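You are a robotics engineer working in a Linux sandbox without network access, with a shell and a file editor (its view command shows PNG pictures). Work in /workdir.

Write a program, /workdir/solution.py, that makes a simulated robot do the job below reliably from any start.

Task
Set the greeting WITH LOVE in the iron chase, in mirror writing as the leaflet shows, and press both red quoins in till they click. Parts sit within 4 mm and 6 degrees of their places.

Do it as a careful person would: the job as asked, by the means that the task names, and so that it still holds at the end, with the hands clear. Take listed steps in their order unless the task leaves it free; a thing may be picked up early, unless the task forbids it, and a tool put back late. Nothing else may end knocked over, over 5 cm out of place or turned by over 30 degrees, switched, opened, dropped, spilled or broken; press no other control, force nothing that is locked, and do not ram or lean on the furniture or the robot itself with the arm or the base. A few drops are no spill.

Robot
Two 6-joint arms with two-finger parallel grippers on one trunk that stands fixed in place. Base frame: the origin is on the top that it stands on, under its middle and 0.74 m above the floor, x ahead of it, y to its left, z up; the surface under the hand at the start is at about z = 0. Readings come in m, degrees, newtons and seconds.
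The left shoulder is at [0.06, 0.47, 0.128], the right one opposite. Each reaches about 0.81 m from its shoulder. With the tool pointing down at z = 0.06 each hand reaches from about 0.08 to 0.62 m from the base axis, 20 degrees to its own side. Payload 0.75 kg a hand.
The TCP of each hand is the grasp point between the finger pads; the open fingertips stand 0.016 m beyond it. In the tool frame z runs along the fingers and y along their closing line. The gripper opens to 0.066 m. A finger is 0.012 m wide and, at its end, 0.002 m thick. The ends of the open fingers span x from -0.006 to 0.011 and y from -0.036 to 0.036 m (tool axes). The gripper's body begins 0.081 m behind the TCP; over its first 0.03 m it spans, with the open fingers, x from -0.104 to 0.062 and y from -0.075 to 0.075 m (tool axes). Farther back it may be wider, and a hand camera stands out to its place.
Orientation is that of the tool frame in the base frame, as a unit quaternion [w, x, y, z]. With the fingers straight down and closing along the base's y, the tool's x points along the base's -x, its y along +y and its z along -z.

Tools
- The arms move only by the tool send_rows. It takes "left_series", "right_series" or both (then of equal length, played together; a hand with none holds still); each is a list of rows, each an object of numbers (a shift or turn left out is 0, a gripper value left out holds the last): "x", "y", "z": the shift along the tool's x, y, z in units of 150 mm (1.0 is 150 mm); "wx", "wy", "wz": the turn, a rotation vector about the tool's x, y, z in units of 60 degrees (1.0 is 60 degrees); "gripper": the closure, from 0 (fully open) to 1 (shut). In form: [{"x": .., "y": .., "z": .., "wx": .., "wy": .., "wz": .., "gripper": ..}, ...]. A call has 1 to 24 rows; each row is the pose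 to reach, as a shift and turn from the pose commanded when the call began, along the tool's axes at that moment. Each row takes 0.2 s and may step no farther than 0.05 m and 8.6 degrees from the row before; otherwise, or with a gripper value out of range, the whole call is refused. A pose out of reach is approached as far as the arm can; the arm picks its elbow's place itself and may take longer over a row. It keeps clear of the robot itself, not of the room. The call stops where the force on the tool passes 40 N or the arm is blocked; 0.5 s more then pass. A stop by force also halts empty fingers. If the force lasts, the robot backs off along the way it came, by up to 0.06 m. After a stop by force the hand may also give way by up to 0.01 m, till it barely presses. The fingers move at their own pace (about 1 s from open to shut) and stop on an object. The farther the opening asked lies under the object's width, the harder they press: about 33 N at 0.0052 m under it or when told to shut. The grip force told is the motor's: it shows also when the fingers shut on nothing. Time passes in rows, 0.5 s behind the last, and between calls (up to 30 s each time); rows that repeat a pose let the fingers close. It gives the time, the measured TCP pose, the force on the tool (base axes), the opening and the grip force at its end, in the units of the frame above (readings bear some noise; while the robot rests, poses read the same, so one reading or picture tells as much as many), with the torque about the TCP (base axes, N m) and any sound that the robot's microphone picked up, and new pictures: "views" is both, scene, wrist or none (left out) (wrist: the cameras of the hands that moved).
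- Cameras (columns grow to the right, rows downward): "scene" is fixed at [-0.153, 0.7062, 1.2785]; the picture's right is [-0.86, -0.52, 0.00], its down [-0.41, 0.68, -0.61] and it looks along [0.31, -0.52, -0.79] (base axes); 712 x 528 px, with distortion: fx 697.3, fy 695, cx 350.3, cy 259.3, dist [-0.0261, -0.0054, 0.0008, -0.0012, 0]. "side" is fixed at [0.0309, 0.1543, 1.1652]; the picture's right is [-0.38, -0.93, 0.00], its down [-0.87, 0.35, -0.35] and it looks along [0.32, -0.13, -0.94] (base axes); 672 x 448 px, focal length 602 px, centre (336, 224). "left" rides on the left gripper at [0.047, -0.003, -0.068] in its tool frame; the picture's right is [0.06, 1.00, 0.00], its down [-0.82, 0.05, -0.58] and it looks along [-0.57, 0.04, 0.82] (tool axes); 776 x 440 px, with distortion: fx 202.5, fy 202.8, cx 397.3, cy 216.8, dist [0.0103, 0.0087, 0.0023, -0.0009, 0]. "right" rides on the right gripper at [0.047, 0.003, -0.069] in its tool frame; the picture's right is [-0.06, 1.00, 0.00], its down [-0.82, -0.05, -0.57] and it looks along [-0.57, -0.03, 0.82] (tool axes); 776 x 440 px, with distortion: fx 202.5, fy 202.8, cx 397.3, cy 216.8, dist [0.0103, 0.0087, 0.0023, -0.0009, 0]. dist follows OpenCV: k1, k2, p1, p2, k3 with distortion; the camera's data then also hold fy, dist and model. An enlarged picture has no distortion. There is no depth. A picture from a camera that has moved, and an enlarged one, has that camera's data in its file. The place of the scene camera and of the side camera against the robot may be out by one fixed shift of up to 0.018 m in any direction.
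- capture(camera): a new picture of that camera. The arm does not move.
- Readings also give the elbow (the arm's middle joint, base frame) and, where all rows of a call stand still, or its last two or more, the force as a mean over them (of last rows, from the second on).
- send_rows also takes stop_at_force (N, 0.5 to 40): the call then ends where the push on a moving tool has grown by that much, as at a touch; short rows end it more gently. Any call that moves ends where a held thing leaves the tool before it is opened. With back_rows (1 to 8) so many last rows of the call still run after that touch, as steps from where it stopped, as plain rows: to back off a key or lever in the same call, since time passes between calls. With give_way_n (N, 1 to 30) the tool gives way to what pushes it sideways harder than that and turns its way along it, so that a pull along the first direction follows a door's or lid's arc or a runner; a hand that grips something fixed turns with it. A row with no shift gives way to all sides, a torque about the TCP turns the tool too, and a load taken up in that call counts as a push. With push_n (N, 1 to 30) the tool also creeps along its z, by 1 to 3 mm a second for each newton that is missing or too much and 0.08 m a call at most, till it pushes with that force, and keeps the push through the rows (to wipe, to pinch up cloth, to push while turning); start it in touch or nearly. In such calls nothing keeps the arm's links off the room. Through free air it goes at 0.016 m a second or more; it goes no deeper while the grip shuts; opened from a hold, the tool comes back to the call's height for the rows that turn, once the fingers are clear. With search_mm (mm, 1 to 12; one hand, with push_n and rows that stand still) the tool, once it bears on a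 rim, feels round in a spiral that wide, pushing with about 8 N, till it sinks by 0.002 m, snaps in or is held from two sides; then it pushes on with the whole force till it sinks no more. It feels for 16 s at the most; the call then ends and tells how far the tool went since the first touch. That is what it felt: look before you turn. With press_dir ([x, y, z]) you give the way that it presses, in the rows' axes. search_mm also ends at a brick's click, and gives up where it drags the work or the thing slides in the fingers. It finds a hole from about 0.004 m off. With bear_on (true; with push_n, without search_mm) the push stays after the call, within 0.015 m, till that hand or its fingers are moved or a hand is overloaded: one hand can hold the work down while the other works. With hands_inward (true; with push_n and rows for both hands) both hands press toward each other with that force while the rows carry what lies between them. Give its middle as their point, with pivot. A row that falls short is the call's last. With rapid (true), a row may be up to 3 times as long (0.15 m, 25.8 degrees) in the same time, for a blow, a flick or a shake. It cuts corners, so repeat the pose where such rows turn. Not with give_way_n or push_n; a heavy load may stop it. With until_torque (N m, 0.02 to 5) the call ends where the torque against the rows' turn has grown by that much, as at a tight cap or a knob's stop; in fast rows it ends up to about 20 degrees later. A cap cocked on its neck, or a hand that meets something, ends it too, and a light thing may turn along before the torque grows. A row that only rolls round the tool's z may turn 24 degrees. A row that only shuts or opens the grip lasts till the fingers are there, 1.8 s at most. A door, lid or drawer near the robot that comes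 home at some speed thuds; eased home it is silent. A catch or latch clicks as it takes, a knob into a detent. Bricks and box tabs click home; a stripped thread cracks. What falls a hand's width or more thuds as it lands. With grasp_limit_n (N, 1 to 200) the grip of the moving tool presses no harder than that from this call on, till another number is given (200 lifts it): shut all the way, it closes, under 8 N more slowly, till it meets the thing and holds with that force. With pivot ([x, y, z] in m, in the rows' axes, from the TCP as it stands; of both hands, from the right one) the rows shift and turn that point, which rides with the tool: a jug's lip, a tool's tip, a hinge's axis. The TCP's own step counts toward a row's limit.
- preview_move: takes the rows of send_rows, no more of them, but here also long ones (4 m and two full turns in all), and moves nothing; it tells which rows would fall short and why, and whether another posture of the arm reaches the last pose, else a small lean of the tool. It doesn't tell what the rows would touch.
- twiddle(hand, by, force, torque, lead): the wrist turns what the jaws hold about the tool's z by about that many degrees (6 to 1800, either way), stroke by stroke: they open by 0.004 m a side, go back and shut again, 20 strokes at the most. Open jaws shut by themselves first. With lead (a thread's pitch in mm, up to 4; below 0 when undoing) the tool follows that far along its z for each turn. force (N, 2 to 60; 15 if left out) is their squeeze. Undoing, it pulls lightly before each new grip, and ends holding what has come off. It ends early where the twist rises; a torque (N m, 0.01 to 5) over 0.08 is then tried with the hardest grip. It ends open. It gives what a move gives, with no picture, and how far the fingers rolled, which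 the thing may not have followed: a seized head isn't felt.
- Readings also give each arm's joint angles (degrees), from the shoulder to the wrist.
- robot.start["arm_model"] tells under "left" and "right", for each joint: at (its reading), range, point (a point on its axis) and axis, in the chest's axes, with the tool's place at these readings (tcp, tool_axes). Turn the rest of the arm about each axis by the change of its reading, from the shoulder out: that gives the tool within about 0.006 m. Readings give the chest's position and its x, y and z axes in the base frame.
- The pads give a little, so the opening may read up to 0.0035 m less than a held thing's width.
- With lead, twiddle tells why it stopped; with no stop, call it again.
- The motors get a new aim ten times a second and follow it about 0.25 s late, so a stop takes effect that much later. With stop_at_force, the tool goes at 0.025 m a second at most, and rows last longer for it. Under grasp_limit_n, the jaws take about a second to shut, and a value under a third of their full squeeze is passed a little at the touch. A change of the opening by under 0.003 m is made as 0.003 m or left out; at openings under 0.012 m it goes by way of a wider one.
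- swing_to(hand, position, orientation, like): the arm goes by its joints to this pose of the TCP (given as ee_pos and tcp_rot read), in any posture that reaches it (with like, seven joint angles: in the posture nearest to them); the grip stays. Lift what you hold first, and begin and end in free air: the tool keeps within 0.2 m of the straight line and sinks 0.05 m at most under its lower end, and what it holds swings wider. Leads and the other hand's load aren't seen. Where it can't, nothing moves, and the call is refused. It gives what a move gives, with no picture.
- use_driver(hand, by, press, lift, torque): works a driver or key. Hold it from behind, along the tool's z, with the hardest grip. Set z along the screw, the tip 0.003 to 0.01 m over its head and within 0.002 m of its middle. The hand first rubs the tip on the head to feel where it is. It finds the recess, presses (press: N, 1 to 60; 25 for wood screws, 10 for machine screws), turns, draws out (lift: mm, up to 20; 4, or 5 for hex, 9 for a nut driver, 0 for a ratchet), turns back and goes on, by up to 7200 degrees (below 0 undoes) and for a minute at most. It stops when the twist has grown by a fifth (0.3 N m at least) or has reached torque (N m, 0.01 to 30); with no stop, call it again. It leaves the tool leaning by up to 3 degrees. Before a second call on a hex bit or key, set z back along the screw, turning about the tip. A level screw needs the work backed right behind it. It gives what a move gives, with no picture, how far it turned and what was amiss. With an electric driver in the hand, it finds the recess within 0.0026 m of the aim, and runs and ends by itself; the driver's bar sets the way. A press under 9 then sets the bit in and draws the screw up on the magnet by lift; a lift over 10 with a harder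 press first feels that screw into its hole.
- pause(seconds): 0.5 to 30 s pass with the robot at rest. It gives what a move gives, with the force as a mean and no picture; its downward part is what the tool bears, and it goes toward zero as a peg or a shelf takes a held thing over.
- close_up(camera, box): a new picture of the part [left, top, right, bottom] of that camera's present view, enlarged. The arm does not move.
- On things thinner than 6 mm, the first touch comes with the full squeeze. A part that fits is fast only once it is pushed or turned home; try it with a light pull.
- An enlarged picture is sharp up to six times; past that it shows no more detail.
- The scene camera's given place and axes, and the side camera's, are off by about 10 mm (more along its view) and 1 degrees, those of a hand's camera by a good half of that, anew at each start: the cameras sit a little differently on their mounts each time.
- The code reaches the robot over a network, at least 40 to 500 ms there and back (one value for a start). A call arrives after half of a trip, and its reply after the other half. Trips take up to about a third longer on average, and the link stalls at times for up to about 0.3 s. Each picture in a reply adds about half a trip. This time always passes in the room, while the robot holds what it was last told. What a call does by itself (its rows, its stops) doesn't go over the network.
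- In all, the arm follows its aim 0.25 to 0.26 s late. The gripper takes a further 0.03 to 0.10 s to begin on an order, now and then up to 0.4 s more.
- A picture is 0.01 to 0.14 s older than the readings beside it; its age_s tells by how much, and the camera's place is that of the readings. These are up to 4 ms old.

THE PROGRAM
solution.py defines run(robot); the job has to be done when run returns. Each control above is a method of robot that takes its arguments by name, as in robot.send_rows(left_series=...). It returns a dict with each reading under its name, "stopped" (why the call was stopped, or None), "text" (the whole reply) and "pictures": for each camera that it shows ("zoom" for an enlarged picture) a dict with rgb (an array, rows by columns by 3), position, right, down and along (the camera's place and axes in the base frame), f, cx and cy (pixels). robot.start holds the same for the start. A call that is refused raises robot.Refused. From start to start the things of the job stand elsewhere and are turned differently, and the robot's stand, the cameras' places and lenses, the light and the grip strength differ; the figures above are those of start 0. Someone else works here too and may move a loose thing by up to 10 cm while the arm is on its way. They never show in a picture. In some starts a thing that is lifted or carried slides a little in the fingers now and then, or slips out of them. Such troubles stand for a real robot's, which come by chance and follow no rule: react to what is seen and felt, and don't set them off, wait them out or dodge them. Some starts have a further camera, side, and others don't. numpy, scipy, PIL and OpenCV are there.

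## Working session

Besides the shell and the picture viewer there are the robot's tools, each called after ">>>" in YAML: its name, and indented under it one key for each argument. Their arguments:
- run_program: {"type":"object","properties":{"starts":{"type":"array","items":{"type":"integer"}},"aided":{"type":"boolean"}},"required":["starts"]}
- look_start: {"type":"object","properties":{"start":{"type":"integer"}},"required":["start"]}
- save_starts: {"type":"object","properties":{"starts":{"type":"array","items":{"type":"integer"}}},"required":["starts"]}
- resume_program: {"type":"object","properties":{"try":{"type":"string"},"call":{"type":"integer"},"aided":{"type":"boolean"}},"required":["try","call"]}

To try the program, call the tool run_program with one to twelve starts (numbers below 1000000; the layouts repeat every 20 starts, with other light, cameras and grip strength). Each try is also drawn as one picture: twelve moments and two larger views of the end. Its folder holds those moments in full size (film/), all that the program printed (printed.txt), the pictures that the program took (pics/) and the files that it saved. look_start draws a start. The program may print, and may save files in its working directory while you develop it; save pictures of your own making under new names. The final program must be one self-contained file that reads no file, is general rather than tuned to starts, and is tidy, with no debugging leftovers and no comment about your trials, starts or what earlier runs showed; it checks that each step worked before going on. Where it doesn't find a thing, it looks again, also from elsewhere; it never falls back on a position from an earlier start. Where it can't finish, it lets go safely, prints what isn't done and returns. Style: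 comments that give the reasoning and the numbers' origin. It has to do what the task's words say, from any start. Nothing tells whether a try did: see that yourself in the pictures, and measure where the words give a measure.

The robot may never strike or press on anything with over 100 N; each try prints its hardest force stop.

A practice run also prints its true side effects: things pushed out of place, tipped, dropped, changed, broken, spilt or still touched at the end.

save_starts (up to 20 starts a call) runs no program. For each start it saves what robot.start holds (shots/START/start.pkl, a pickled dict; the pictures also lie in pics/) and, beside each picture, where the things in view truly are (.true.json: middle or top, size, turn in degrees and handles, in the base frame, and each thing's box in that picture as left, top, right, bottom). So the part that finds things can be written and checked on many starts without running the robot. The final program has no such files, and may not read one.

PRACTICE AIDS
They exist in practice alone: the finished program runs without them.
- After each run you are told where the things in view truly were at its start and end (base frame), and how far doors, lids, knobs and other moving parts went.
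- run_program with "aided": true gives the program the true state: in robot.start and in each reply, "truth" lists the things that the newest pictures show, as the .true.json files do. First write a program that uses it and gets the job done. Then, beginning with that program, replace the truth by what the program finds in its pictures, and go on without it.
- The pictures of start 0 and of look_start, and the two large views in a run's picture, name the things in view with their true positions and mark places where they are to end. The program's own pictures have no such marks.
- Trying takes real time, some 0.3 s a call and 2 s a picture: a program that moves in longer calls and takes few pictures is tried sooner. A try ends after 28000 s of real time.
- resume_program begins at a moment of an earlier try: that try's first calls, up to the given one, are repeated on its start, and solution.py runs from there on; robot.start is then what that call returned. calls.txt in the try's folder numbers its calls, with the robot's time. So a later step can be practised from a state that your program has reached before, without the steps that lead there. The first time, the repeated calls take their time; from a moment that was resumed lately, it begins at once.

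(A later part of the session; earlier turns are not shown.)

```bash
cd /workdir/src && cat p3_view.py p4_shapes.py
```

```text
# ---------------------------------------------------------------- pictures

# Cross-sections of one finger in tool axes, from the task's figures and the hand camera's
# pictures: z, then for the inner and the outer face its y from the pad's tip and its range of x.
FINGER = np.array([[16, 0, -2, 8.3, 1.6, -2, 8.3], [0, 1.5, -9, 11.5, 10, -7, 9.5],
                   [-35, 5, -23, 21, 29, -18, 13], [-70, 5, -30, 28, 32, -26, 18]], float)
FINGERTIP = np.array([3.3, 0, 16])      # middle of the line on which the two tips grip
CLEAR_RAY = unit(np.array([-0.08, 0, 1]))   # in tool axes: the camera's view past the fingers


def finger_corners(opening, side):
    return np.array([(x, side * (opening / 2 + y), row[0]) for row in FINGER
                     for y, *span in (row[1:4], row[4:]) for x in span])


class View:
    """An enlarged picture of the hand camera, with the arm's posture at that moment."""

    def __init__(self, arm, picture):
        self.arm, self.q, self.opening = arm, arm.q, arm.opening
        self.f, self.centre = picture['f'], np.array([picture['cx'], picture['cy']])
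        self.rgb = cv2.GaussianBlur(picture['rgb'], (0, 0), 0.8)
        self.height, self.width = self.rgb.shape[:2]

    def camera(self):
        return self.arm.tool(self.q) @ self.arm.mount()

    def warmth(self, logs):
        return logs @ WARM - self.arm.mat_tint

    def pixels(self, points):
        """Where points given in the camera's axes show."""
        return points[..., :2] / np.maximum(points[..., 2:], 1.0) * self.f + self.centre

    def sample(self, image, pixels):
        return cv2.remap(image, pixels.astype(np.float32), None, cv2.INTER_LINEAR,
                         borderMode=cv2.BORDER_REPLICATE)

    def clear(self, covers=()):
        """Mask of what neither the fingers nor the convex covers (base frame) hide."""
        mask = np.zeros((self.height, self.width), np.uint8)
        mask[3:-3, 3:-3] = 1
        to_camera = inv(self.camera())
        solids = [apply(to_camera, cover) for cover in covers]
        solids += [apply(inv(self.arm.mount()), finger_corners(self.opening, side)) for side in (-1, 1)]
        for solid in solids:
            if solid[:, 2].max() > 1:
                hull = cv2.convexHull(np.clip(self.pixels(solid), -2e4, 2e4).astype(np.int32))
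                cv2.fillConvexPoly(mask, hull, 0)
                cv2.polylines(mask, [hull], True, 0, int(self.f / 60) + 1)   # half a degree of margin
        return mask


def photograph(arm, points=None, margin=8):
    """Enlarge the part of the view that holds the points, or the strip beside the fingers."""
    whole = arm.robot.start['pictures']['right']
    size = np.array(whole['rgb'].shape[1::-1])
    low, high = size * (0.245, 0), size * (0.76, 0.515)
    if points is not None:
        seen = apply(inv(arm.tool() @ arm.mount()), points)
        pixels = seen[:, :2] / np.maximum(seen[:, 2:], 1.0) * whole['f'] + (whole['cx'], whole['cy'])
        # Farther down and out, the picture shows little but the gripper.
        low, high = np.clip([pixels.min(0) - margin, pixels.max(0) + margin], size * (0.19, 0), size * (0.81, 0.62))
        # Keep the picture's shape, and no more than the six times that stay sharp.
        half = size / 2 * max(((high - low) / size).max(), 1 / 6)
        middle = np.clip((low + high) / 2, half, size - half)
        low, high = middle - half, middle + half
    reply = arm.robot.close_up(camera='right', box=[int(v) for v in np.r_[low, high]])
    return View(arm, reply['pictures']['zoom'])


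def viewpoint(arm, point, distance, spin=0.0, lean=0.0, side=0.0):
    """A tool pose that has the point in clear view; it leans out as far as reach demands."""
    bearing = np.arctan2(*(point - arm.shoulder)[1::-1])
    seen = arm.mount()[:3, 3] + distance * CLEAR_RAY
    for more in np.arange(0, 50, 5) * DEG:
        axes = turn(bearing * Z) @ turn(-(lean + more) * Y) @ turn(side * X) @ DOWN @ turn(spin * Z)
        tool = pose(point - axes @ seen, axes)
        q = arm.solve(tool)
        if q is not None and q[2] > 45 * DEG:
            return tool
    return None


# ---------------------------------------------------------------- the things

# Sizes are measured from enlarged pictures. A thing's origin is the middle of its underside;
# its x runs along the rows of type, its y towards the top of the letters.
# A cue weighs log red, green and blue so that it falls when an edge is crossed outwards.
DARK, WARM, ORANGE, YELLOW, NO_CUE = np.array([[-1, 0, 0], [1, -1, 0], [1, 0, -1], [0.5, 0.5, -1], [0, 0, 0]])
# Warmth is log red over green, counted from the mat's. Shadow and colour cast barely change it.
IRON_WARMTH, BAR_WARMTH, WOOD_WARMTH = (0.33, 0.6), (0.58, 1.05), 0.66


def rectangle(x0, y0, x1, y1):
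    return [(x0, y0), (x1, y0), (x1, y1), (x0, y1)]


def mirrored(right_half):
    return right_half + [(-x, y) for x, y in right_half[::-1] if x]


class Shape:
    """A thing's box and sample points on the edges that a camera can see of it."""

    def __init__(self, name, size, symmetric=False, least=0.72):
        self.name, self.size, self.symmetric = name, np.array(size, float), symmetric
        self.least = least      # the score from which it counts as seen where it is expected
        self.low, self.high = self.size * (-0.5, -0.5, 0), self.size * (0.5, 0.5, 1)
        self.corners = corners(self.low, self.high)
        self.outline = rectangle(*self.low[:2], *self.high[:2])
        self.middle = self.size * (0, 0, 0.5)
        # One row a sample: point, tangent, outward normal, cue, and the least and most
        # cosine between that normal and the line of sight at which the edge shows.
        self.edges = np.zeros((0, 14))

    def edges_from(self, eye):
        return self.edges

    def add_edge(self, a, b, z, cue, spacing, least=-1, most=1):
        """A level edge from a to b, with the thing on its left."""
        a, b = np.array([a, b], float)
        along = np.r_[unit(b - a), 0]
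        count = max(1, round(norm(b - a) / spacing))
        self.edges = np.r_[self.edges, [np.r_[a + (b - a) * (i + 0.5) / count, z, along, np.cross(along, Z),
                                              cue, least, most] for i in range(count)]]

    def add_side(self, a, b, foot, top, cue, spacing, crease=True):
        """An upright side is bounded by its top seen from behind, by its foot from in front."""
        self.add_edge(a, b, top, cue, spacing, most=0)
        self.add_edge(a, b, foot, cue, spacing, least=0)
        if crease:
            self.add_edge(a, b, top, NO_CUE, spacing, least=0.12)

    def add_wall(self, outline, foot, top, cue, spacing, hole=False, crease=True):
        outline = np.array(outline, np.float32)
        if (cv2.contourArea(outline, True) < 0) != hole:
            outline = outline[::-1]
        for a, b in zip(outline, np.roll(outline, -1, 0)):
            self.add_side(a, b, foot, top, cue, spacing, crease)


class Block(Shape):
    """A block of type: a wooden body 21 mm high with its sign 2 mm proud."""

    def __init__(self, name, width, sign, hole=None, cue=DARK, warmth=0.53, symmetric=False):
        super().__init__(name, (width, 34, 23), symmetric)
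        self.cue, self.warmth = cue, warmth
        ink = np.zeros((240, 240), np.float32)      # the sign, at 4 pixels a millimetre
        for outline, inked in ((sign, 1), (hole, 0)):
            if outline is not None:
                self.add_wall(outline, 21, 23, cue, 1.8, hole=not inked, crease=False)
                cv2.fillPoly(ink, [np.round((np.array(outline) + 30) * 4).astype(np.int32)], inked)
        self.ink = cv2.GaussianBlur(ink, (0, 0), 3)

    def ink_at(self, points):
        return cv2.remap(self.ink, ((points[..., :2] + 30) * 4).astype(np.float32), None, cv2.INTER_LINEAR)

    def readable(self, eye):
        return unit(eye - 22 * Z)[2] > 0.25

    def edges_from(self, eye):
        """A block may lie any way up, so its body's outline and creases depend on the eye."""
        size, edges = self.size - 2 * Z, [self.edges] * int(self.readable(eye))
        for (along, first, second), a, b in itertools.product(((X, Y, Z), (Y, Z, X), (Z, X, Y)), (-1, 1), (-1, 1)):
            centre = (a * first + b * second + Z) * size / 2
            hidden = [normal for normal in (a * first, b * second) if unit(eye - centre) @ normal < 0.03]
            if len(hidden) < 2:
                outward, cue = (hidden[0], ORANGE) if hidden else (first, NO_CUE)
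                end = size @ along / 2 - 1.5
                edges.append(np.r_[centre, along, outward, cue, -1, 1]
                             + np.linspace(-end, end, int(end))[:, None] * np.pad(along, (0, 11)))
        return np.concatenate(edges)


def make_blocks():
    """The type as seen from above, so in mirror writing: signs are 30 high, strokes 5.7 wide."""
    t = np.linspace(0, 2 * np.pi, 40, endpoint=False)
    circle, six = np.c_[np.cos(t), np.sin(t)], np.arange(6) * 60 * DEG
    hexagon = np.c_[np.cos(six), np.sin(six)]
    heart = 0.8125 * np.c_[16 * np.sin(t) ** 3,
                           13 * np.cos(t) - 5 * np.cos(2 * t) - 2 * np.cos(3 * t) - np.cos(4 * t)]
    half_n = [(13.5, 15), (7.8, 15), (-7.8, -6), (-7.8, 15), (-13.5, 15)]
    blocks = [
        Block('W', 40, mirrored([(3.1, 15), (7.8, -2.3), (11.7, 15), (18, 15), (11.2, -15),
                                 (4.9, -15), (0, 3.1)])),
        Block('I', 16, mirrored([(6, 15), (6, 9.3), (2.85, 9.3), (2.85, -9.3), (6, -9.3), (6, -15)]),
              symmetric=True),
        Block('T', 29, mirrored([(12.5, 15), (12.5, 9.3), (2.85, 9.3), (2.85, -15)])),
        Block('H', 31, mirrored([(7.8, 2.85), (7.8, 15), (13.5, 15), (13.5, -15), (7.8, -15),
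                                 (7.8, -2.85)]), symmetric=True),
        Block('hexagon', 34, 15 * hexagon, 10.7 * hexagon, ORANGE, 0.97, symmetric=True),
        Block('heart', 30, heart + (0, 2.1), cue=WARM, warmth=1.3),
        Block('L', 24, [(4.3, 15), (10, 15), (10, -15), (-10, -15), (-10, -9.3), (4.3, -9.3)]),
        Block('O', 36, circle * (16, 15), circle * (10.3, 9.3), symmetric=True),
        Block('V', 33, mirrored([(0, -6.7), (8.2, 15), (14.5, 15), (3.15, -15)])),
        Block('E', 27, [(-11.5, 15), (11.5, 15), (11.5, -15), (-11.5, -15), (-11.5, -9.3), (5.8, -9.3),
                        (5.8, -2.85), (-7.9, -2.85), (-7.9, 2.85), (5.8, 2.85), (5.8, 9.3), (-11.5, 9.3)]),
        # Spare type, known so that it is told apart and left alone.
        Block('F', 26, [(-11, 15), (11, 15), (11, -15), (5.3, -15), (5.3, -2.85), (-7.5, -2.85),
                        (-7.5, 2.85), (5.3, 2.85), (5.3, 9.3), (-11, 9.3)]),
        Block('K', 28, [(12, 15), (12, -15), (6.3, -15), (6.3, -3.3), (-5.8, -15), (-12, -15), (3.3, 0),
                        (-12, 15), (-5.8, 15), (6.3, 3.3), (6.3, 15)]),
        Block('N', 31, half_n + [(-x, -y) for x, y in half_n], symmetric=True)]
    return {block.name: block for block in blocks}


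def make_chase():
    chase = Shape('chase', (202, 120.8, 16))
    chase.add_wall(chase.outline, 0, RIM, WARM, 5)
    chase.add_wall(mirrored([(END, SIDE), (END, NOTCH), (95.6, NOTCH), (95.6, -NOTCH), (END, -NOTCH),
                             (END, -SIDE)]), FLOOR, RIM, NO_CUE, 4, hole=True)
    for side in (-1, 1):
        chase.add_wall(rectangle(-84.5, side * 16.3, -68.3, side * 42.7), FLOOR, FLOOR, WARM, 2.5, crease=False)
    return chase


def make_bar():
    bar = Shape('bar', (189, 24, 11), symmetric=True, least=0.4)
    bar.add_wall(bar.outline, 0, 11, YELLOW, 2.5)      # iron and mat are equally little yellow
    return bar


def make_quoin():
    """A red body 18 mm wide between two mirror-bright plates that end 1 mm below its top."""
    quoin = Shape('quoin', (22, 33, 19), symmetric=True, least=0.45)
    for s in (-1, 1):
        quoin.add_side((8 * s, 16.5 * s), (-8 * s, 16.5 * s), 0, 19, WARM, 1)
        quoin.add_edge((9 * s, -15 * s), (9 * s, 15 * s), 19, WARM, 1.5, most=0)
        quoin.add_edge((9 * s, -15 * s), (9 * s, 15 * s), 18, WARM, 1.5, least=0)
        quoin.add_edge((11 * s, -14 * s), (11 * s, 14 * s), 18, NO_CUE, 1.5)
    return quoin


# In the chase: height of floor and rim, half the room inside, half the notches' width.
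FLOOR, RIM, END, SIDE, NOTCH = 7.0, 16.0, 87.5, 47.14, 12.55
ROW, MARK = (12 + SIDE) / 2, -76.4      # y of a row's middle, x of the red marks
HALF_TURN = pose(rotation=turn(np.pi * Z))
BLOCKS, CHASE, BAR, QUOIN = make_blocks(), make_chase(), make_bar(), make_quoin()
MAT_TOP = 9.0


def resting(shape, spot, axes, ground=MAT_TOP):
    """The pose of a thing with these axes that rests on the ground at the spot."""
    low = ((shape.corners - shape.middle) @ axes.T)[:, 2].min()
    return pose((*spot[:2], ground - low), axes) @ pose(-shape.middle)
```

```bash
cd /workdir/src && cat p5_find.py
```

```text
# ---------------------------------------------------------------- finding things

SIGN_HEIGHT = 29    # between that of a sign on the mat and one on the bare table
NEARLY_KNOWN = (5, 5, 5, 0.15, 0.15, 0.15)      # how far a pose from an earlier view may be out
FOUND = 0.78        # a block's score from which it is taken note of


def edge_hits(view, mask, edges, to_camera, reach):
    """Search across each visible model edge, up to `reach` mm, for the edge in the picture."""
    facing = (unit(inv(to_camera)[:3, 3] - edges[:, :3]) * edges[:, 6:9]).sum(1)
    pixels = view.pixels(apply(to_camera, edges[:, :3]))
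    column, row = np.clip(pixels, 0, (view.width - 1, view.height - 1)).astype(int).T
    use = (facing > edges[:, 12]) & (facing <= edges[:, 13]) & (mask[row, column] > 0)
    if reach > 1.5:         # far from the answer, only edges with a colour cue can be trusted
        use &= edges[:, 9:12].any(1)
    if use.sum() < 4:
        return None
    edges, pixels = edges[use], pixels[use]
    points, cue = edges[:, :3], edges[:, 9:12]
    along, outward = (view.pixels(apply(to_camera, points + 0.1 * edges[:, k:k + 3])) - pixels for k in (3, 6))
    normal = unit(along)[:, ::-1] * (1, -1)
    normal *= np.sign((normal * outward).sum(1, keepdims=True))
    scale = np.median(apply(to_camera, points)[:, 2]) / view.f      # mm a pixel
    radius = max(2.0, reach / scale)
    stride = max(0.5, radius / 16)
    steps = np.arange(-int(radius / stride) - 1, int(radius / stride) + 2) * stride
    lines = pixels[:, None] + steps[:, None] * normal[:, None]
    colours = np.mean([view.sample(view.rgb, lines + k * unit(along)[:, None]) for k in (-2, 0, 2)], 0)
    slope = np.gradient(colours, axis=1)
    fall = -(np.gradient(np.log(colours + 4), axis=1) * cue[:, None]).sum(2)
    if reach > 1.5:
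        strength, least, plenty = fall / stride, 0.015, 0.06
    else:
        strength, least, plenty = norm(slope, axis=2) / stride * (fall >= 0), 1.2, 8.0
    before, at, after = strength[:, :-2], strength[:, 1:-1], strength[:, 2:]
    # Among clear edges the nearest wins.
    merit = ((at >= before) & (at > after) & (at > least)) * at / (at + plenty)
    best = (merit * np.exp(-0.5 * (steps[1:-1] / radius) ** 2)).argmax(1)
    pick = np.arange(len(best)), best
    offset = steps[1:-1][best] + stride * 0.5 * (before - after)[pick] / ((before - 2 * at + after)[pick] - 1e-9)
    found = merit[pick] > 0
    target = (pixels * normal).sum(1) + offset
    return points[found], normal[found], target[found], scale, len(points)


def fit(view, shape, start, doubt, reaches, covers=()):
    """Move a thing's pose until its edges lie on those in the view.

    `doubt` is how far `start` may be out, in the thing's own axes. Returns the pose, the
    share of its visible edges that were met, and the information matrix of the result.
    """
    frame, share = start, 0.0
    prior = information = np.diag(1 / np.array(doubt, float) ** 2)
    mask, from_base = view.clear(covers), inv(view.camera())
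    for reach in reaches:
        hits = edge_hits(view, mask, shape.edges_from(inv(from_base @ frame)[:3, 3]), from_base @ frame, reach)
        if hits is None:
            continue
        points, normal, target, scale, sought = hits
        noise = 0.15 + 0.6 * scale      # the model's own error, and the pixels'
        for _ in range(3):
            to_camera = from_base @ frame
            seen = apply(to_camera, points)
            miss = (target - (view.pixels(seen) * normal).sum(1)) * scale
            across = np.c_[normal, -(normal * seen[:, :2]).sum(1) / seen[:, 2]]
            across = across @ to_camera[:3, :3] * (view.f * scale / seen[:, 2:])
            slope = np.c_[across, np.cross(points, across)]
            weight = 1 / (1 + (miss / max(reach / 4, 0.7 * noise)) ** 2) / (2 * noise) ** 2
            information = prior + slope.T * weight @ slope
            pull = slope.T * weight @ miss - prior @ twist_of(inv(start) @ frame)
            frame = frame @ twist(np.linalg.solve(information, pull))
        share = (np.abs(miss) < noise).sum() / max(sought, 30)
    return frame, share, information


def flattened(view, plane, step, window, covers=()):
    """The view laid flat on a plane: its colours' logs, their mask, and each cell's place."""
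    xs, ys = (np.arange(low, high, step) for low, high in zip(*window))
    places = apply(plane, np.stack([*np.meshgrid(xs, ys), np.zeros((len(ys), len(xs)))], -1))
    seen = apply(inv(view.camera()), places)
    pixels = view.pixels(seen)
    valid = (view.sample(view.clear(covers), pixels) > 0) & (seen[..., 2] > 1)
    blur = 0.4 * step * view.f / np.median(seen[valid][:, 2]) if valid.any() else 1
    return np.log(view.sample(cv2.GaussianBlur(view.rgb, (0, 0), blur), pixels) + np.float32(4)), valid, places


def overhead(view, height, step, window, covers=()):
    return flattened(view, pose(height * Z), step, window, covers)


def around(place, distance):
    return place[:2] - distance, place[:2] + distance


def turned_grid(radius, step, yaw):
    """The cells of a square patch, in the axes of a thing that is turned by yaw."""
    ticks = np.arange(-int(radius / step), int(radius / step) + 1) * step
    return np.stack(np.meshgrid(ticks, ticks), -1) @ turn(yaw * Z)[:2, :2]


def peaks(score, least, apart):
    """Cells that are the best within `apart` cells, best first."""
    best = cv2.dilate(score, np.ones((2 * apart + 1,) * 2, np.uint8))
    cells = np.argwhere((score >= best) & (score > least))
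    return [tuple(cell) for cell in cells[np.argsort(-score[tuple(cells.T)])]]


def slab_guesses(view, shape, warmth, height, window):
    """(score, pose) where a dark rectangle of the shape's size, within this range of warmth, stands out."""
    step = min(shape.size[1] / 8, 5)
    logs, valid, places = overhead(view, height, step, window)
    warm = view.warmth(logs)
    mat = logs[valid & (np.abs(warm) < 0.17), 1]
    # Iron and walnut are darker than the mat; the table and the leaflet are far lighter.
    dark = logs[..., 1] < (np.median(mat) + 0.3 if len(mat) else np.inf)
    evidence = (2.0 * (dark & (warm > warmth[0]) & (warm < warmth[1])) - 1) * valid
    yaws = np.arange(0, 180, 4) * DEG
    scores = []
    for yaw in yaws:
        beyond = np.abs(turned_grid(130, step, yaw)) - shape.high[:2]
        inside = (beyond < 0).all(2)
        ends, sides = ((beyond[..., k] > 3) & (beyond[..., k] < 14) & (beyond[..., 1 - k] < 0) for k in (0, 1))
        kernel = 0.5 * inside / inside.sum() - 0.25 * ends / ends.sum() - 0.25 * sides / sides.sum()
        scores.append(cv2.filter2D(evidence, -1, kernel, borderType=cv2.BORDER_CONSTANT))
    score, best = np.max(scores, 0), np.argmax(scores, 0)
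    return [(score[cell], pose(places[cell] - shape.size * Z, turn(yaws[best[cell]] * Z)))
            for cell in peaks(score, 0.3, 12)[:2]]


def refit(view, shape, guess, doubt=(6, 6, 8, 0.25, 0.25, 0.3), covers=(), wide=(), known=False):
    """(score, pose) of a part near the guess. Real blocks score over 0.85, others under 0.75.

    A block whose sign does not show scores by its edges alone, if it is known to be that block.
    """
    frame, share, _ = fit(view, shape, guess, doubt, (*wide, 3, 2, 1.6, 1, 0.6), covers)
    eye = apply(inv(frame), view.camera()[:3, 3])
    if not isinstance(shape, Block):
        return share, frame
    if not shape.readable(eye):
        return share * known, frame
    face = np.stack(np.meshgrid(np.arange(shape.low[0] + 1, shape.high[0] - 0.9, 0.7),
                                np.arange(-16, 16.1, 0.7), 21.0), -1)[:, :, 0]
    pixels = view.pixels(apply(inv(view.camera()) @ frame, face))
    shown = view.sample(view.clear(), pixels) > 0
    ink = np.max([shape.ink_at(sighted(eye, face, level)) for level in (21, 22, 23)], 0)[shown]
    logs = np.log(view.sample(view.rgb, pixels)[shown] + 4.0)
    if shown.mean() < 0.7 or ink.max() < 0.9 or ink.min() > 0.1:
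        return 0.0, frame
    # Under the hand's shadow a black letter shows better by its lack of the wood's colour.
    cues = (DARK, -ORANGE) if shape.cue is DARK else (shape.cue,)
    likeness = max(np.corrcoef(ink, logs @ cue + 1e-6 * ink)[0, 1] for cue in cues)
    off_colour = [abs(np.median(view.warmth(logs[part])) - warmth) - 0.11
                  for part, warmth in ((ink < 0.15, WOOD_WARMTH), (ink > 0.85, shape.warmth))]
    # The sign hardly tells a wrong tilt from the right one; the share of edges met does.
    unmet = 0.15 * (1 - share) + 0.35 * max(0, 0.8 - share)
    return likeness - unmet - 0.8 * np.maximum(off_colour, 0).sum(), frame


def settle(view, shape, guess, doubt, known=False):
    """The best of several refits. One view may suit a wrong tilt nearly as well, so tilts are tried."""
    top = pose(shape.size * Z)
    tilts = (0 * X, 8 * X, -8 * X, 8 * Y, -8 * Y) if isinstance(shape, Block) else [0 * X]
    return best_of(refit(view, shape, guess @ top @ pose(rotation=turn(tilt * DEG)) @ inv(top), doubt, (), wide, known)
                   for tilt in tilts for wide in ((), (5,)))


def best_of(fits):
    return max(fits, key=lambda entry: entry[0], default=(0.0, None))


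class SignFinder:
    """Finds blocks by correlating a flattened view with every sign at every 10 degrees."""
    STEP, RADIUS, HALF = 1.6, 24, 15        # mm a cell; a patch's radius in mm and in cells
    # The ways a sign may face, about 22 degrees apart, down to that of a block on its side.
    ATTITUDES = [turn(k / count * 360 * DEG * Z) @ turn(tilt * DEG * Y)
                 for tilt, count in ((0, 1), (20, 6), (42, 10), (66, 14), (90, 16)) for k in range(count)]

    def __init__(self):
        self.kinds, signs, faces = [], [], []
        for block in BLOCKS.values():
            for yaw in np.arange(0, 180 if block.symmetric else 360, 10) * DEG:
                cells = turned_grid(self.RADIUS, self.STEP, yaw)
                face = (np.abs(cells) < block.high[:2] - 0.5).all(2)
                ink = block.ink_at(cells)
                self.kinds.append((block, yaw))
                signs.append(unit(((ink - ink[face].mean()) * face).ravel()))
                faces.append(face.ravel() / np.sqrt(face.sum()))
        self.signs, self.faces = np.array(signs, np.float32).T, np.array(faces, np.float32).T

    def patches(self, logs, cue):
        dark = logs @ np.float32(cue)
        dark -= dark.mean()
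        shape = (2 * self.HALF + 1,) * 2
        return dark, np.lib.stride_tricks.sliding_window_view(np.pad(dark, self.HALF, 'edge'), shape)

    def correlate(self, patches, kinds=slice(None)):
        patches, faces = patches.reshape(len(patches), -1), self.faces[:, kinds]
        # The small constant keeps plain surfaces from scoring on their grain.
        return patches @ self.signs[:, kinds] / np.sqrt(patches ** 2 @ faces ** 2 * (faces > 0).sum(0)
                                                        - (patches @ faces) ** 2 + 1.0)

    def find(self, view, window):
        """(score, pose, block) of each block that stands about level."""
        logs, valid, places = overhead(view, SIGN_HEIGHT, self.STEP, window)
        dark, patches = self.patches(logs, (0, -0.5, -0.5))     # all signs are dark in green and blue
        lively = cv2.blur(dark ** 2, (15, 15)) - cv2.blur(dark, (15, 15)) ** 2 > 0.09 ** 2
        lively &= cv2.blur(np.float32(logs @ ORANGE > 0.15), (19, 19)) > 0.12     # wood is near
        lively &= cv2.blur(np.float32(valid), (19, 19)) > 0.85
        score = np.zeros(dark.shape, np.float32)
        cells = np.argwhere(lively)
        for batch in np.array_split(cells, len(cells) // 3000 + 1):
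            if len(batch):
                score[tuple(batch.T)] = self.correlate(patches[tuple(batch.T)]).max(1)
        found = []
        for cell in peaks(score, 0.5, 7)[:25]:
            near = cells[np.abs(cells - cell).max(1) <= 4]
            scores = self.correlate(patches[tuple(near.T)])
            tried = []
            for k in np.argsort(-scores.max(0)):
                block, yaw = self.kinds[k]
                if len(tried) == 4 or scores[:, k].max() < score[cell] - 0.2:
                    break
                if any(block is other and abs(wrapped(yaw - angle)) < 25 * DEG for _, _, other, angle in tried):
                    continue
                guess = pose(places[tuple(near[scores[:, k].argmax()])] - 22 * Z, turn(yaw * Z))
                tried.append((*refit(view, block, guess), block, yaw))
            found.append(best_of(tried)[:3])
        return [entry for entry in found if entry[0] > FOUND]

    def askew(self, view, spot, block):
        """(score, pose) of one block whose sign is near the spot, facing any way that shows it."""
        kinds = [k for k, (other, _) in enumerate(self.kinds) if other is block]
        towards = unit(view.camera()[:3, 3] - spot)
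        guesses = []
        for axes in (axes for axes in self.ATTITUDES if axes[:, 2] @ towards > 0.3):
            # The sign's middle is sought within 14 mm of the spot.
            logs, _, places = flattened(view, pose(spot, axes), self.STEP, around(0 * Z, 39))
            inner = (slice(self.HALF, -self.HALF),) * 2
            scores = self.correlate(np.concatenate(self.patches(logs, block.cue)[1][inner]), kinds)
            cell, k = np.unravel_index(scores.argmax(), scores.shape)
            top = pose(places[inner].reshape(-1, 3)[cell], axes @ turn(self.kinds[kinds[k]][1] * Z))
            guesses.append((scores.max(), top @ pose(-22 * Z)))
        guesses.sort(key=lambda entry: -entry[0])
        return best_of(refit(view, block, guess, (9, 9, 9, 0.25, 0.25, 0.3))
                       for score, guess in guesses[:7] if score > 0.5)


def ink_spots(view, window):
    """Places that may be a sign, however it is turned: thin dark strokes, or red, next to wood."""
    logs, valid, places = overhead(view, SIGN_HEIGHT, 1.6, window)
    warm = view.warmth(logs)
    strokes = cv2.morphologyEx(logs[..., 0], cv2.MORPH_BLACKHAT, np.ones((9, 9), np.uint8)) > 0.3
    ink = cv2.GaussianBlur(np.float32((strokes & (warm > 0.35) | (warm > 0.9)) & valid), (0, 0), 5)
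    wood = cv2.blur(np.float32((np.abs(warm - WOOD_WARMTH) < 0.13) & ~strokes), (19, 19))
    return [places[cell] for cell in peaks(ink * (wood > 0.15), 0.12, 9)]


def wood_spots(view, window, covers):
    """Middles of the block-sized patches, outside the covers, that are more orange than their ground."""
    logs, valid, places = overhead(view, 22, 1.6, window, covers)
    orange = cv2.medianBlur(np.float32(logs @ ORANGE), 5)
    raised = cv2.morphologyEx(orange, cv2.MORPH_TOPHAT, np.ones((45, 45), np.uint8)) * valid
    spots = []
    for least in (0.1, 0.6):        # against the bare table, and against the mat
        count, labels = cv2.connectedComponents(cv2.morphologyEx(np.uint8(raised > least), cv2.MORPH_OPEN, np.ones((7, 7))))
        for patch in (places[labels == k] for k in range(1, count)):
            if 130 < len(patch) < 1500 and all(norm(patch.mean(0) - spot) > 4 for spot in spots):
                spots.append(patch.mean(0))
    return spots


def find_bare(view, spot, block, ground):
    """(score, pose) of a block near the spot that lies face down, or with its sign turned away."""
    eye, fits = view.camera()[:3, 3], []
    for attitude, sweep in ((180 * X, 180), (90 * X, 360), (90 * Y, 360)):
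        for yaw in np.arange(0, sweep, 20) * DEG:
            axes = turn(yaw * Z) @ turn(attitude * DEG)
            level = apply(resting(block, spot, axes, ground), block.middle)[2]
            guess = resting(block, sighted(eye, spot, level), axes, ground)
            if axes[:, 2] @ (eye - spot) < 0:
                fits.append(refit(view, block, guess, (8, 8, 8, 0.2, 0.2, 0.2), wide=(6,), known=True))
    score, frame = settle(view, block, best_of(fits)[1], NEARLY_KNOWN, known=True)
    # The upper face has to be plain, for a sign on it would be that of some other block.
    up = nearest_axis(frame[2, :3])
    face = block.middle + block.size * (up / 2 + (1 - np.abs(up)) * box_skin([-0.35] * 3, [0.35] * 3, 0.1))
    colours = view.sample(view.rgb, view.pixels(apply(inv(view.camera()) @ frame, face[None])))
    return score * (np.log(colours[..., 1] + 4.0).std() < 0.2), frame


def redness(view, logs):
    return np.clip((view.warmth(logs) - 0.85) / 0.35, 0, 1).astype(np.float32)


def red_spots(view, window):
    """Middles of the patches that are red enough to be part of a quoin."""
    logs, valid, places = overhead(view, 25, 1.0, window)
    red = (redness(view, logs) > 0.15) & valid
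    count, labels = cv2.connectedComponents(cv2.morphologyEx(np.uint8(red), cv2.MORPH_CLOSE, np.ones((9, 9))))
    spots = [places[labels == k] for k in range(1, count)]
    return [(spot.min(0) + spot.max(0)) / 2 for spot in spots if 10 < len(spot) < 2500]


def find_quoin(view, spot, ground):
    """(score, pose) of a quoin near the spot, upright or fallen over, by what shows red of it.

    Lying on a plate it shows only a thin red border, which is missing along its foot.
    """
    step, level = 0.7, ground + 20
    eye = view.camera()[:3, 3]
    spot = sighted(eye, spot, level)
    logs, valid, places = overhead(view, level, step, around(spot, 44))
    seen = redness(view, logs) * valid
    body = corners((-9, -16.5, 0), (9, 16.5, 19))
    plate = np.array([(x, y, z) for x, z in ((9, 0), (9, 18), (11, 18), (11, 4)) for y in (-15, 15)], float)
    half, best = 42, (0.0, None)

    def paint(canvas, points, value):
        cells = ((sighted(eye, points, level) - spot)[:, :2] / step + half) * 8
        cv2.fillConvexPoly(canvas, cv2.convexHull(np.round(cells).astype(np.int32)), value, cv2.LINE_AA, 3)

    for attitude, sweep in ((0 * X, 180), (90 * X, 360), (90 * Y, 360)):
        for yaw in np.arange(0, sweep, 6) * DEG:
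            frame = resting(QUOIN, spot, turn(yaw * Z) @ turn(attitude * DEG), ground)
            red, whole = np.zeros((2, 2 * half + 1, 2 * half + 1), np.uint8)
            paint(red, apply(frame, body), 255)
            paint(whole, apply(frame, QUOIN.corners), 1)
            for side in (-1, 1):
                if apply(inv(frame), eye)[0] * side > 9:
                    paint(red, apply(frame, plate * (side, 1, 1)), 0)
            red = cv2.GaussianBlur(np.float32(red), (0, 0), 0.8)
            whole = cv2.dilate(whole, np.ones((11, 11), np.uint8)).astype(np.float32)
            energy = cv2.matchTemplate(seen ** 2, whole, cv2.TM_CCORR) + 1
            score = cv2.matchTemplate(seen, red / norm(red), cv2.TM_CCORR) / np.sqrt(energy)
            row, column = np.unravel_index(score.argmax(), score.shape)
            if score.max() > best[0]:
                best = score.max(), pose(places[row + half, column + half] - spot) @ frame
    score, frame = best
    if score > 0.45 and tilt_of(frame) < 45 * DEG:
        frame = refit(view, QUOIN, frame, (4, 4, 3, 0.01, 0.01, 0.2))[1]     # its tilt shows too little
    return score, frame


def calibrate(arm, sightings, chase):
    """Fit the arm's errors so that all sightings show one chase, lying level on the mat.

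    A sighting is (posture, chase in the camera's axes, its information). Returns the chase
    and the root mean square of what is left unexplained, in standard deviations.
    """
    # Expected sizes of the errors. A waist offset would only turn the whole scene.
    doubt = np.r_[np.array([0.01, 1, 1, 4, 3, 4]) * DEG, 4, 4, 7, [0.6 * DEG] * 3,
                  np.array([0.001, 0.05, 0.1, 0.3, 0.4, 0.001]) * DEG, [0.5 * DEG] * 2, 1]
    # Readings are rounded, so no sighting counts as better than 0.25 mm and 0.1 degrees.
    floor = np.diag([0.25] * 3 + [0.1 * DEG] * 3) ** 2
    whiten = [np.linalg.cholesky(inv(inv(information) + floor)).T for _, _, information in sightings]

    def level(values):
        return pose((*values[21:23], MAT_TOP), turn(values[23] * Z))

    def misses(values):
        arm.errors = values[:21]
        view = [white @ twist_of(inv(arm.tool(q) @ arm.mount() @ seen) @ level(values))
                for (q, seen, _), white in zip(sightings, whiten)]
        return np.r_[np.concatenate(view), values[:21] / doubt]

    start = np.r_[arm.errors, chase[:2, 3], yaw_of(chase)]
    result = least_squares(misses, start, x_scale=np.r_[doubt, 5, 5, 0.05], loss='soft_l1', f_scale=2)
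    arm.errors = result.x[:21]
    return level(result.x), np.sqrt(np.mean(result.fun ** 2))
```

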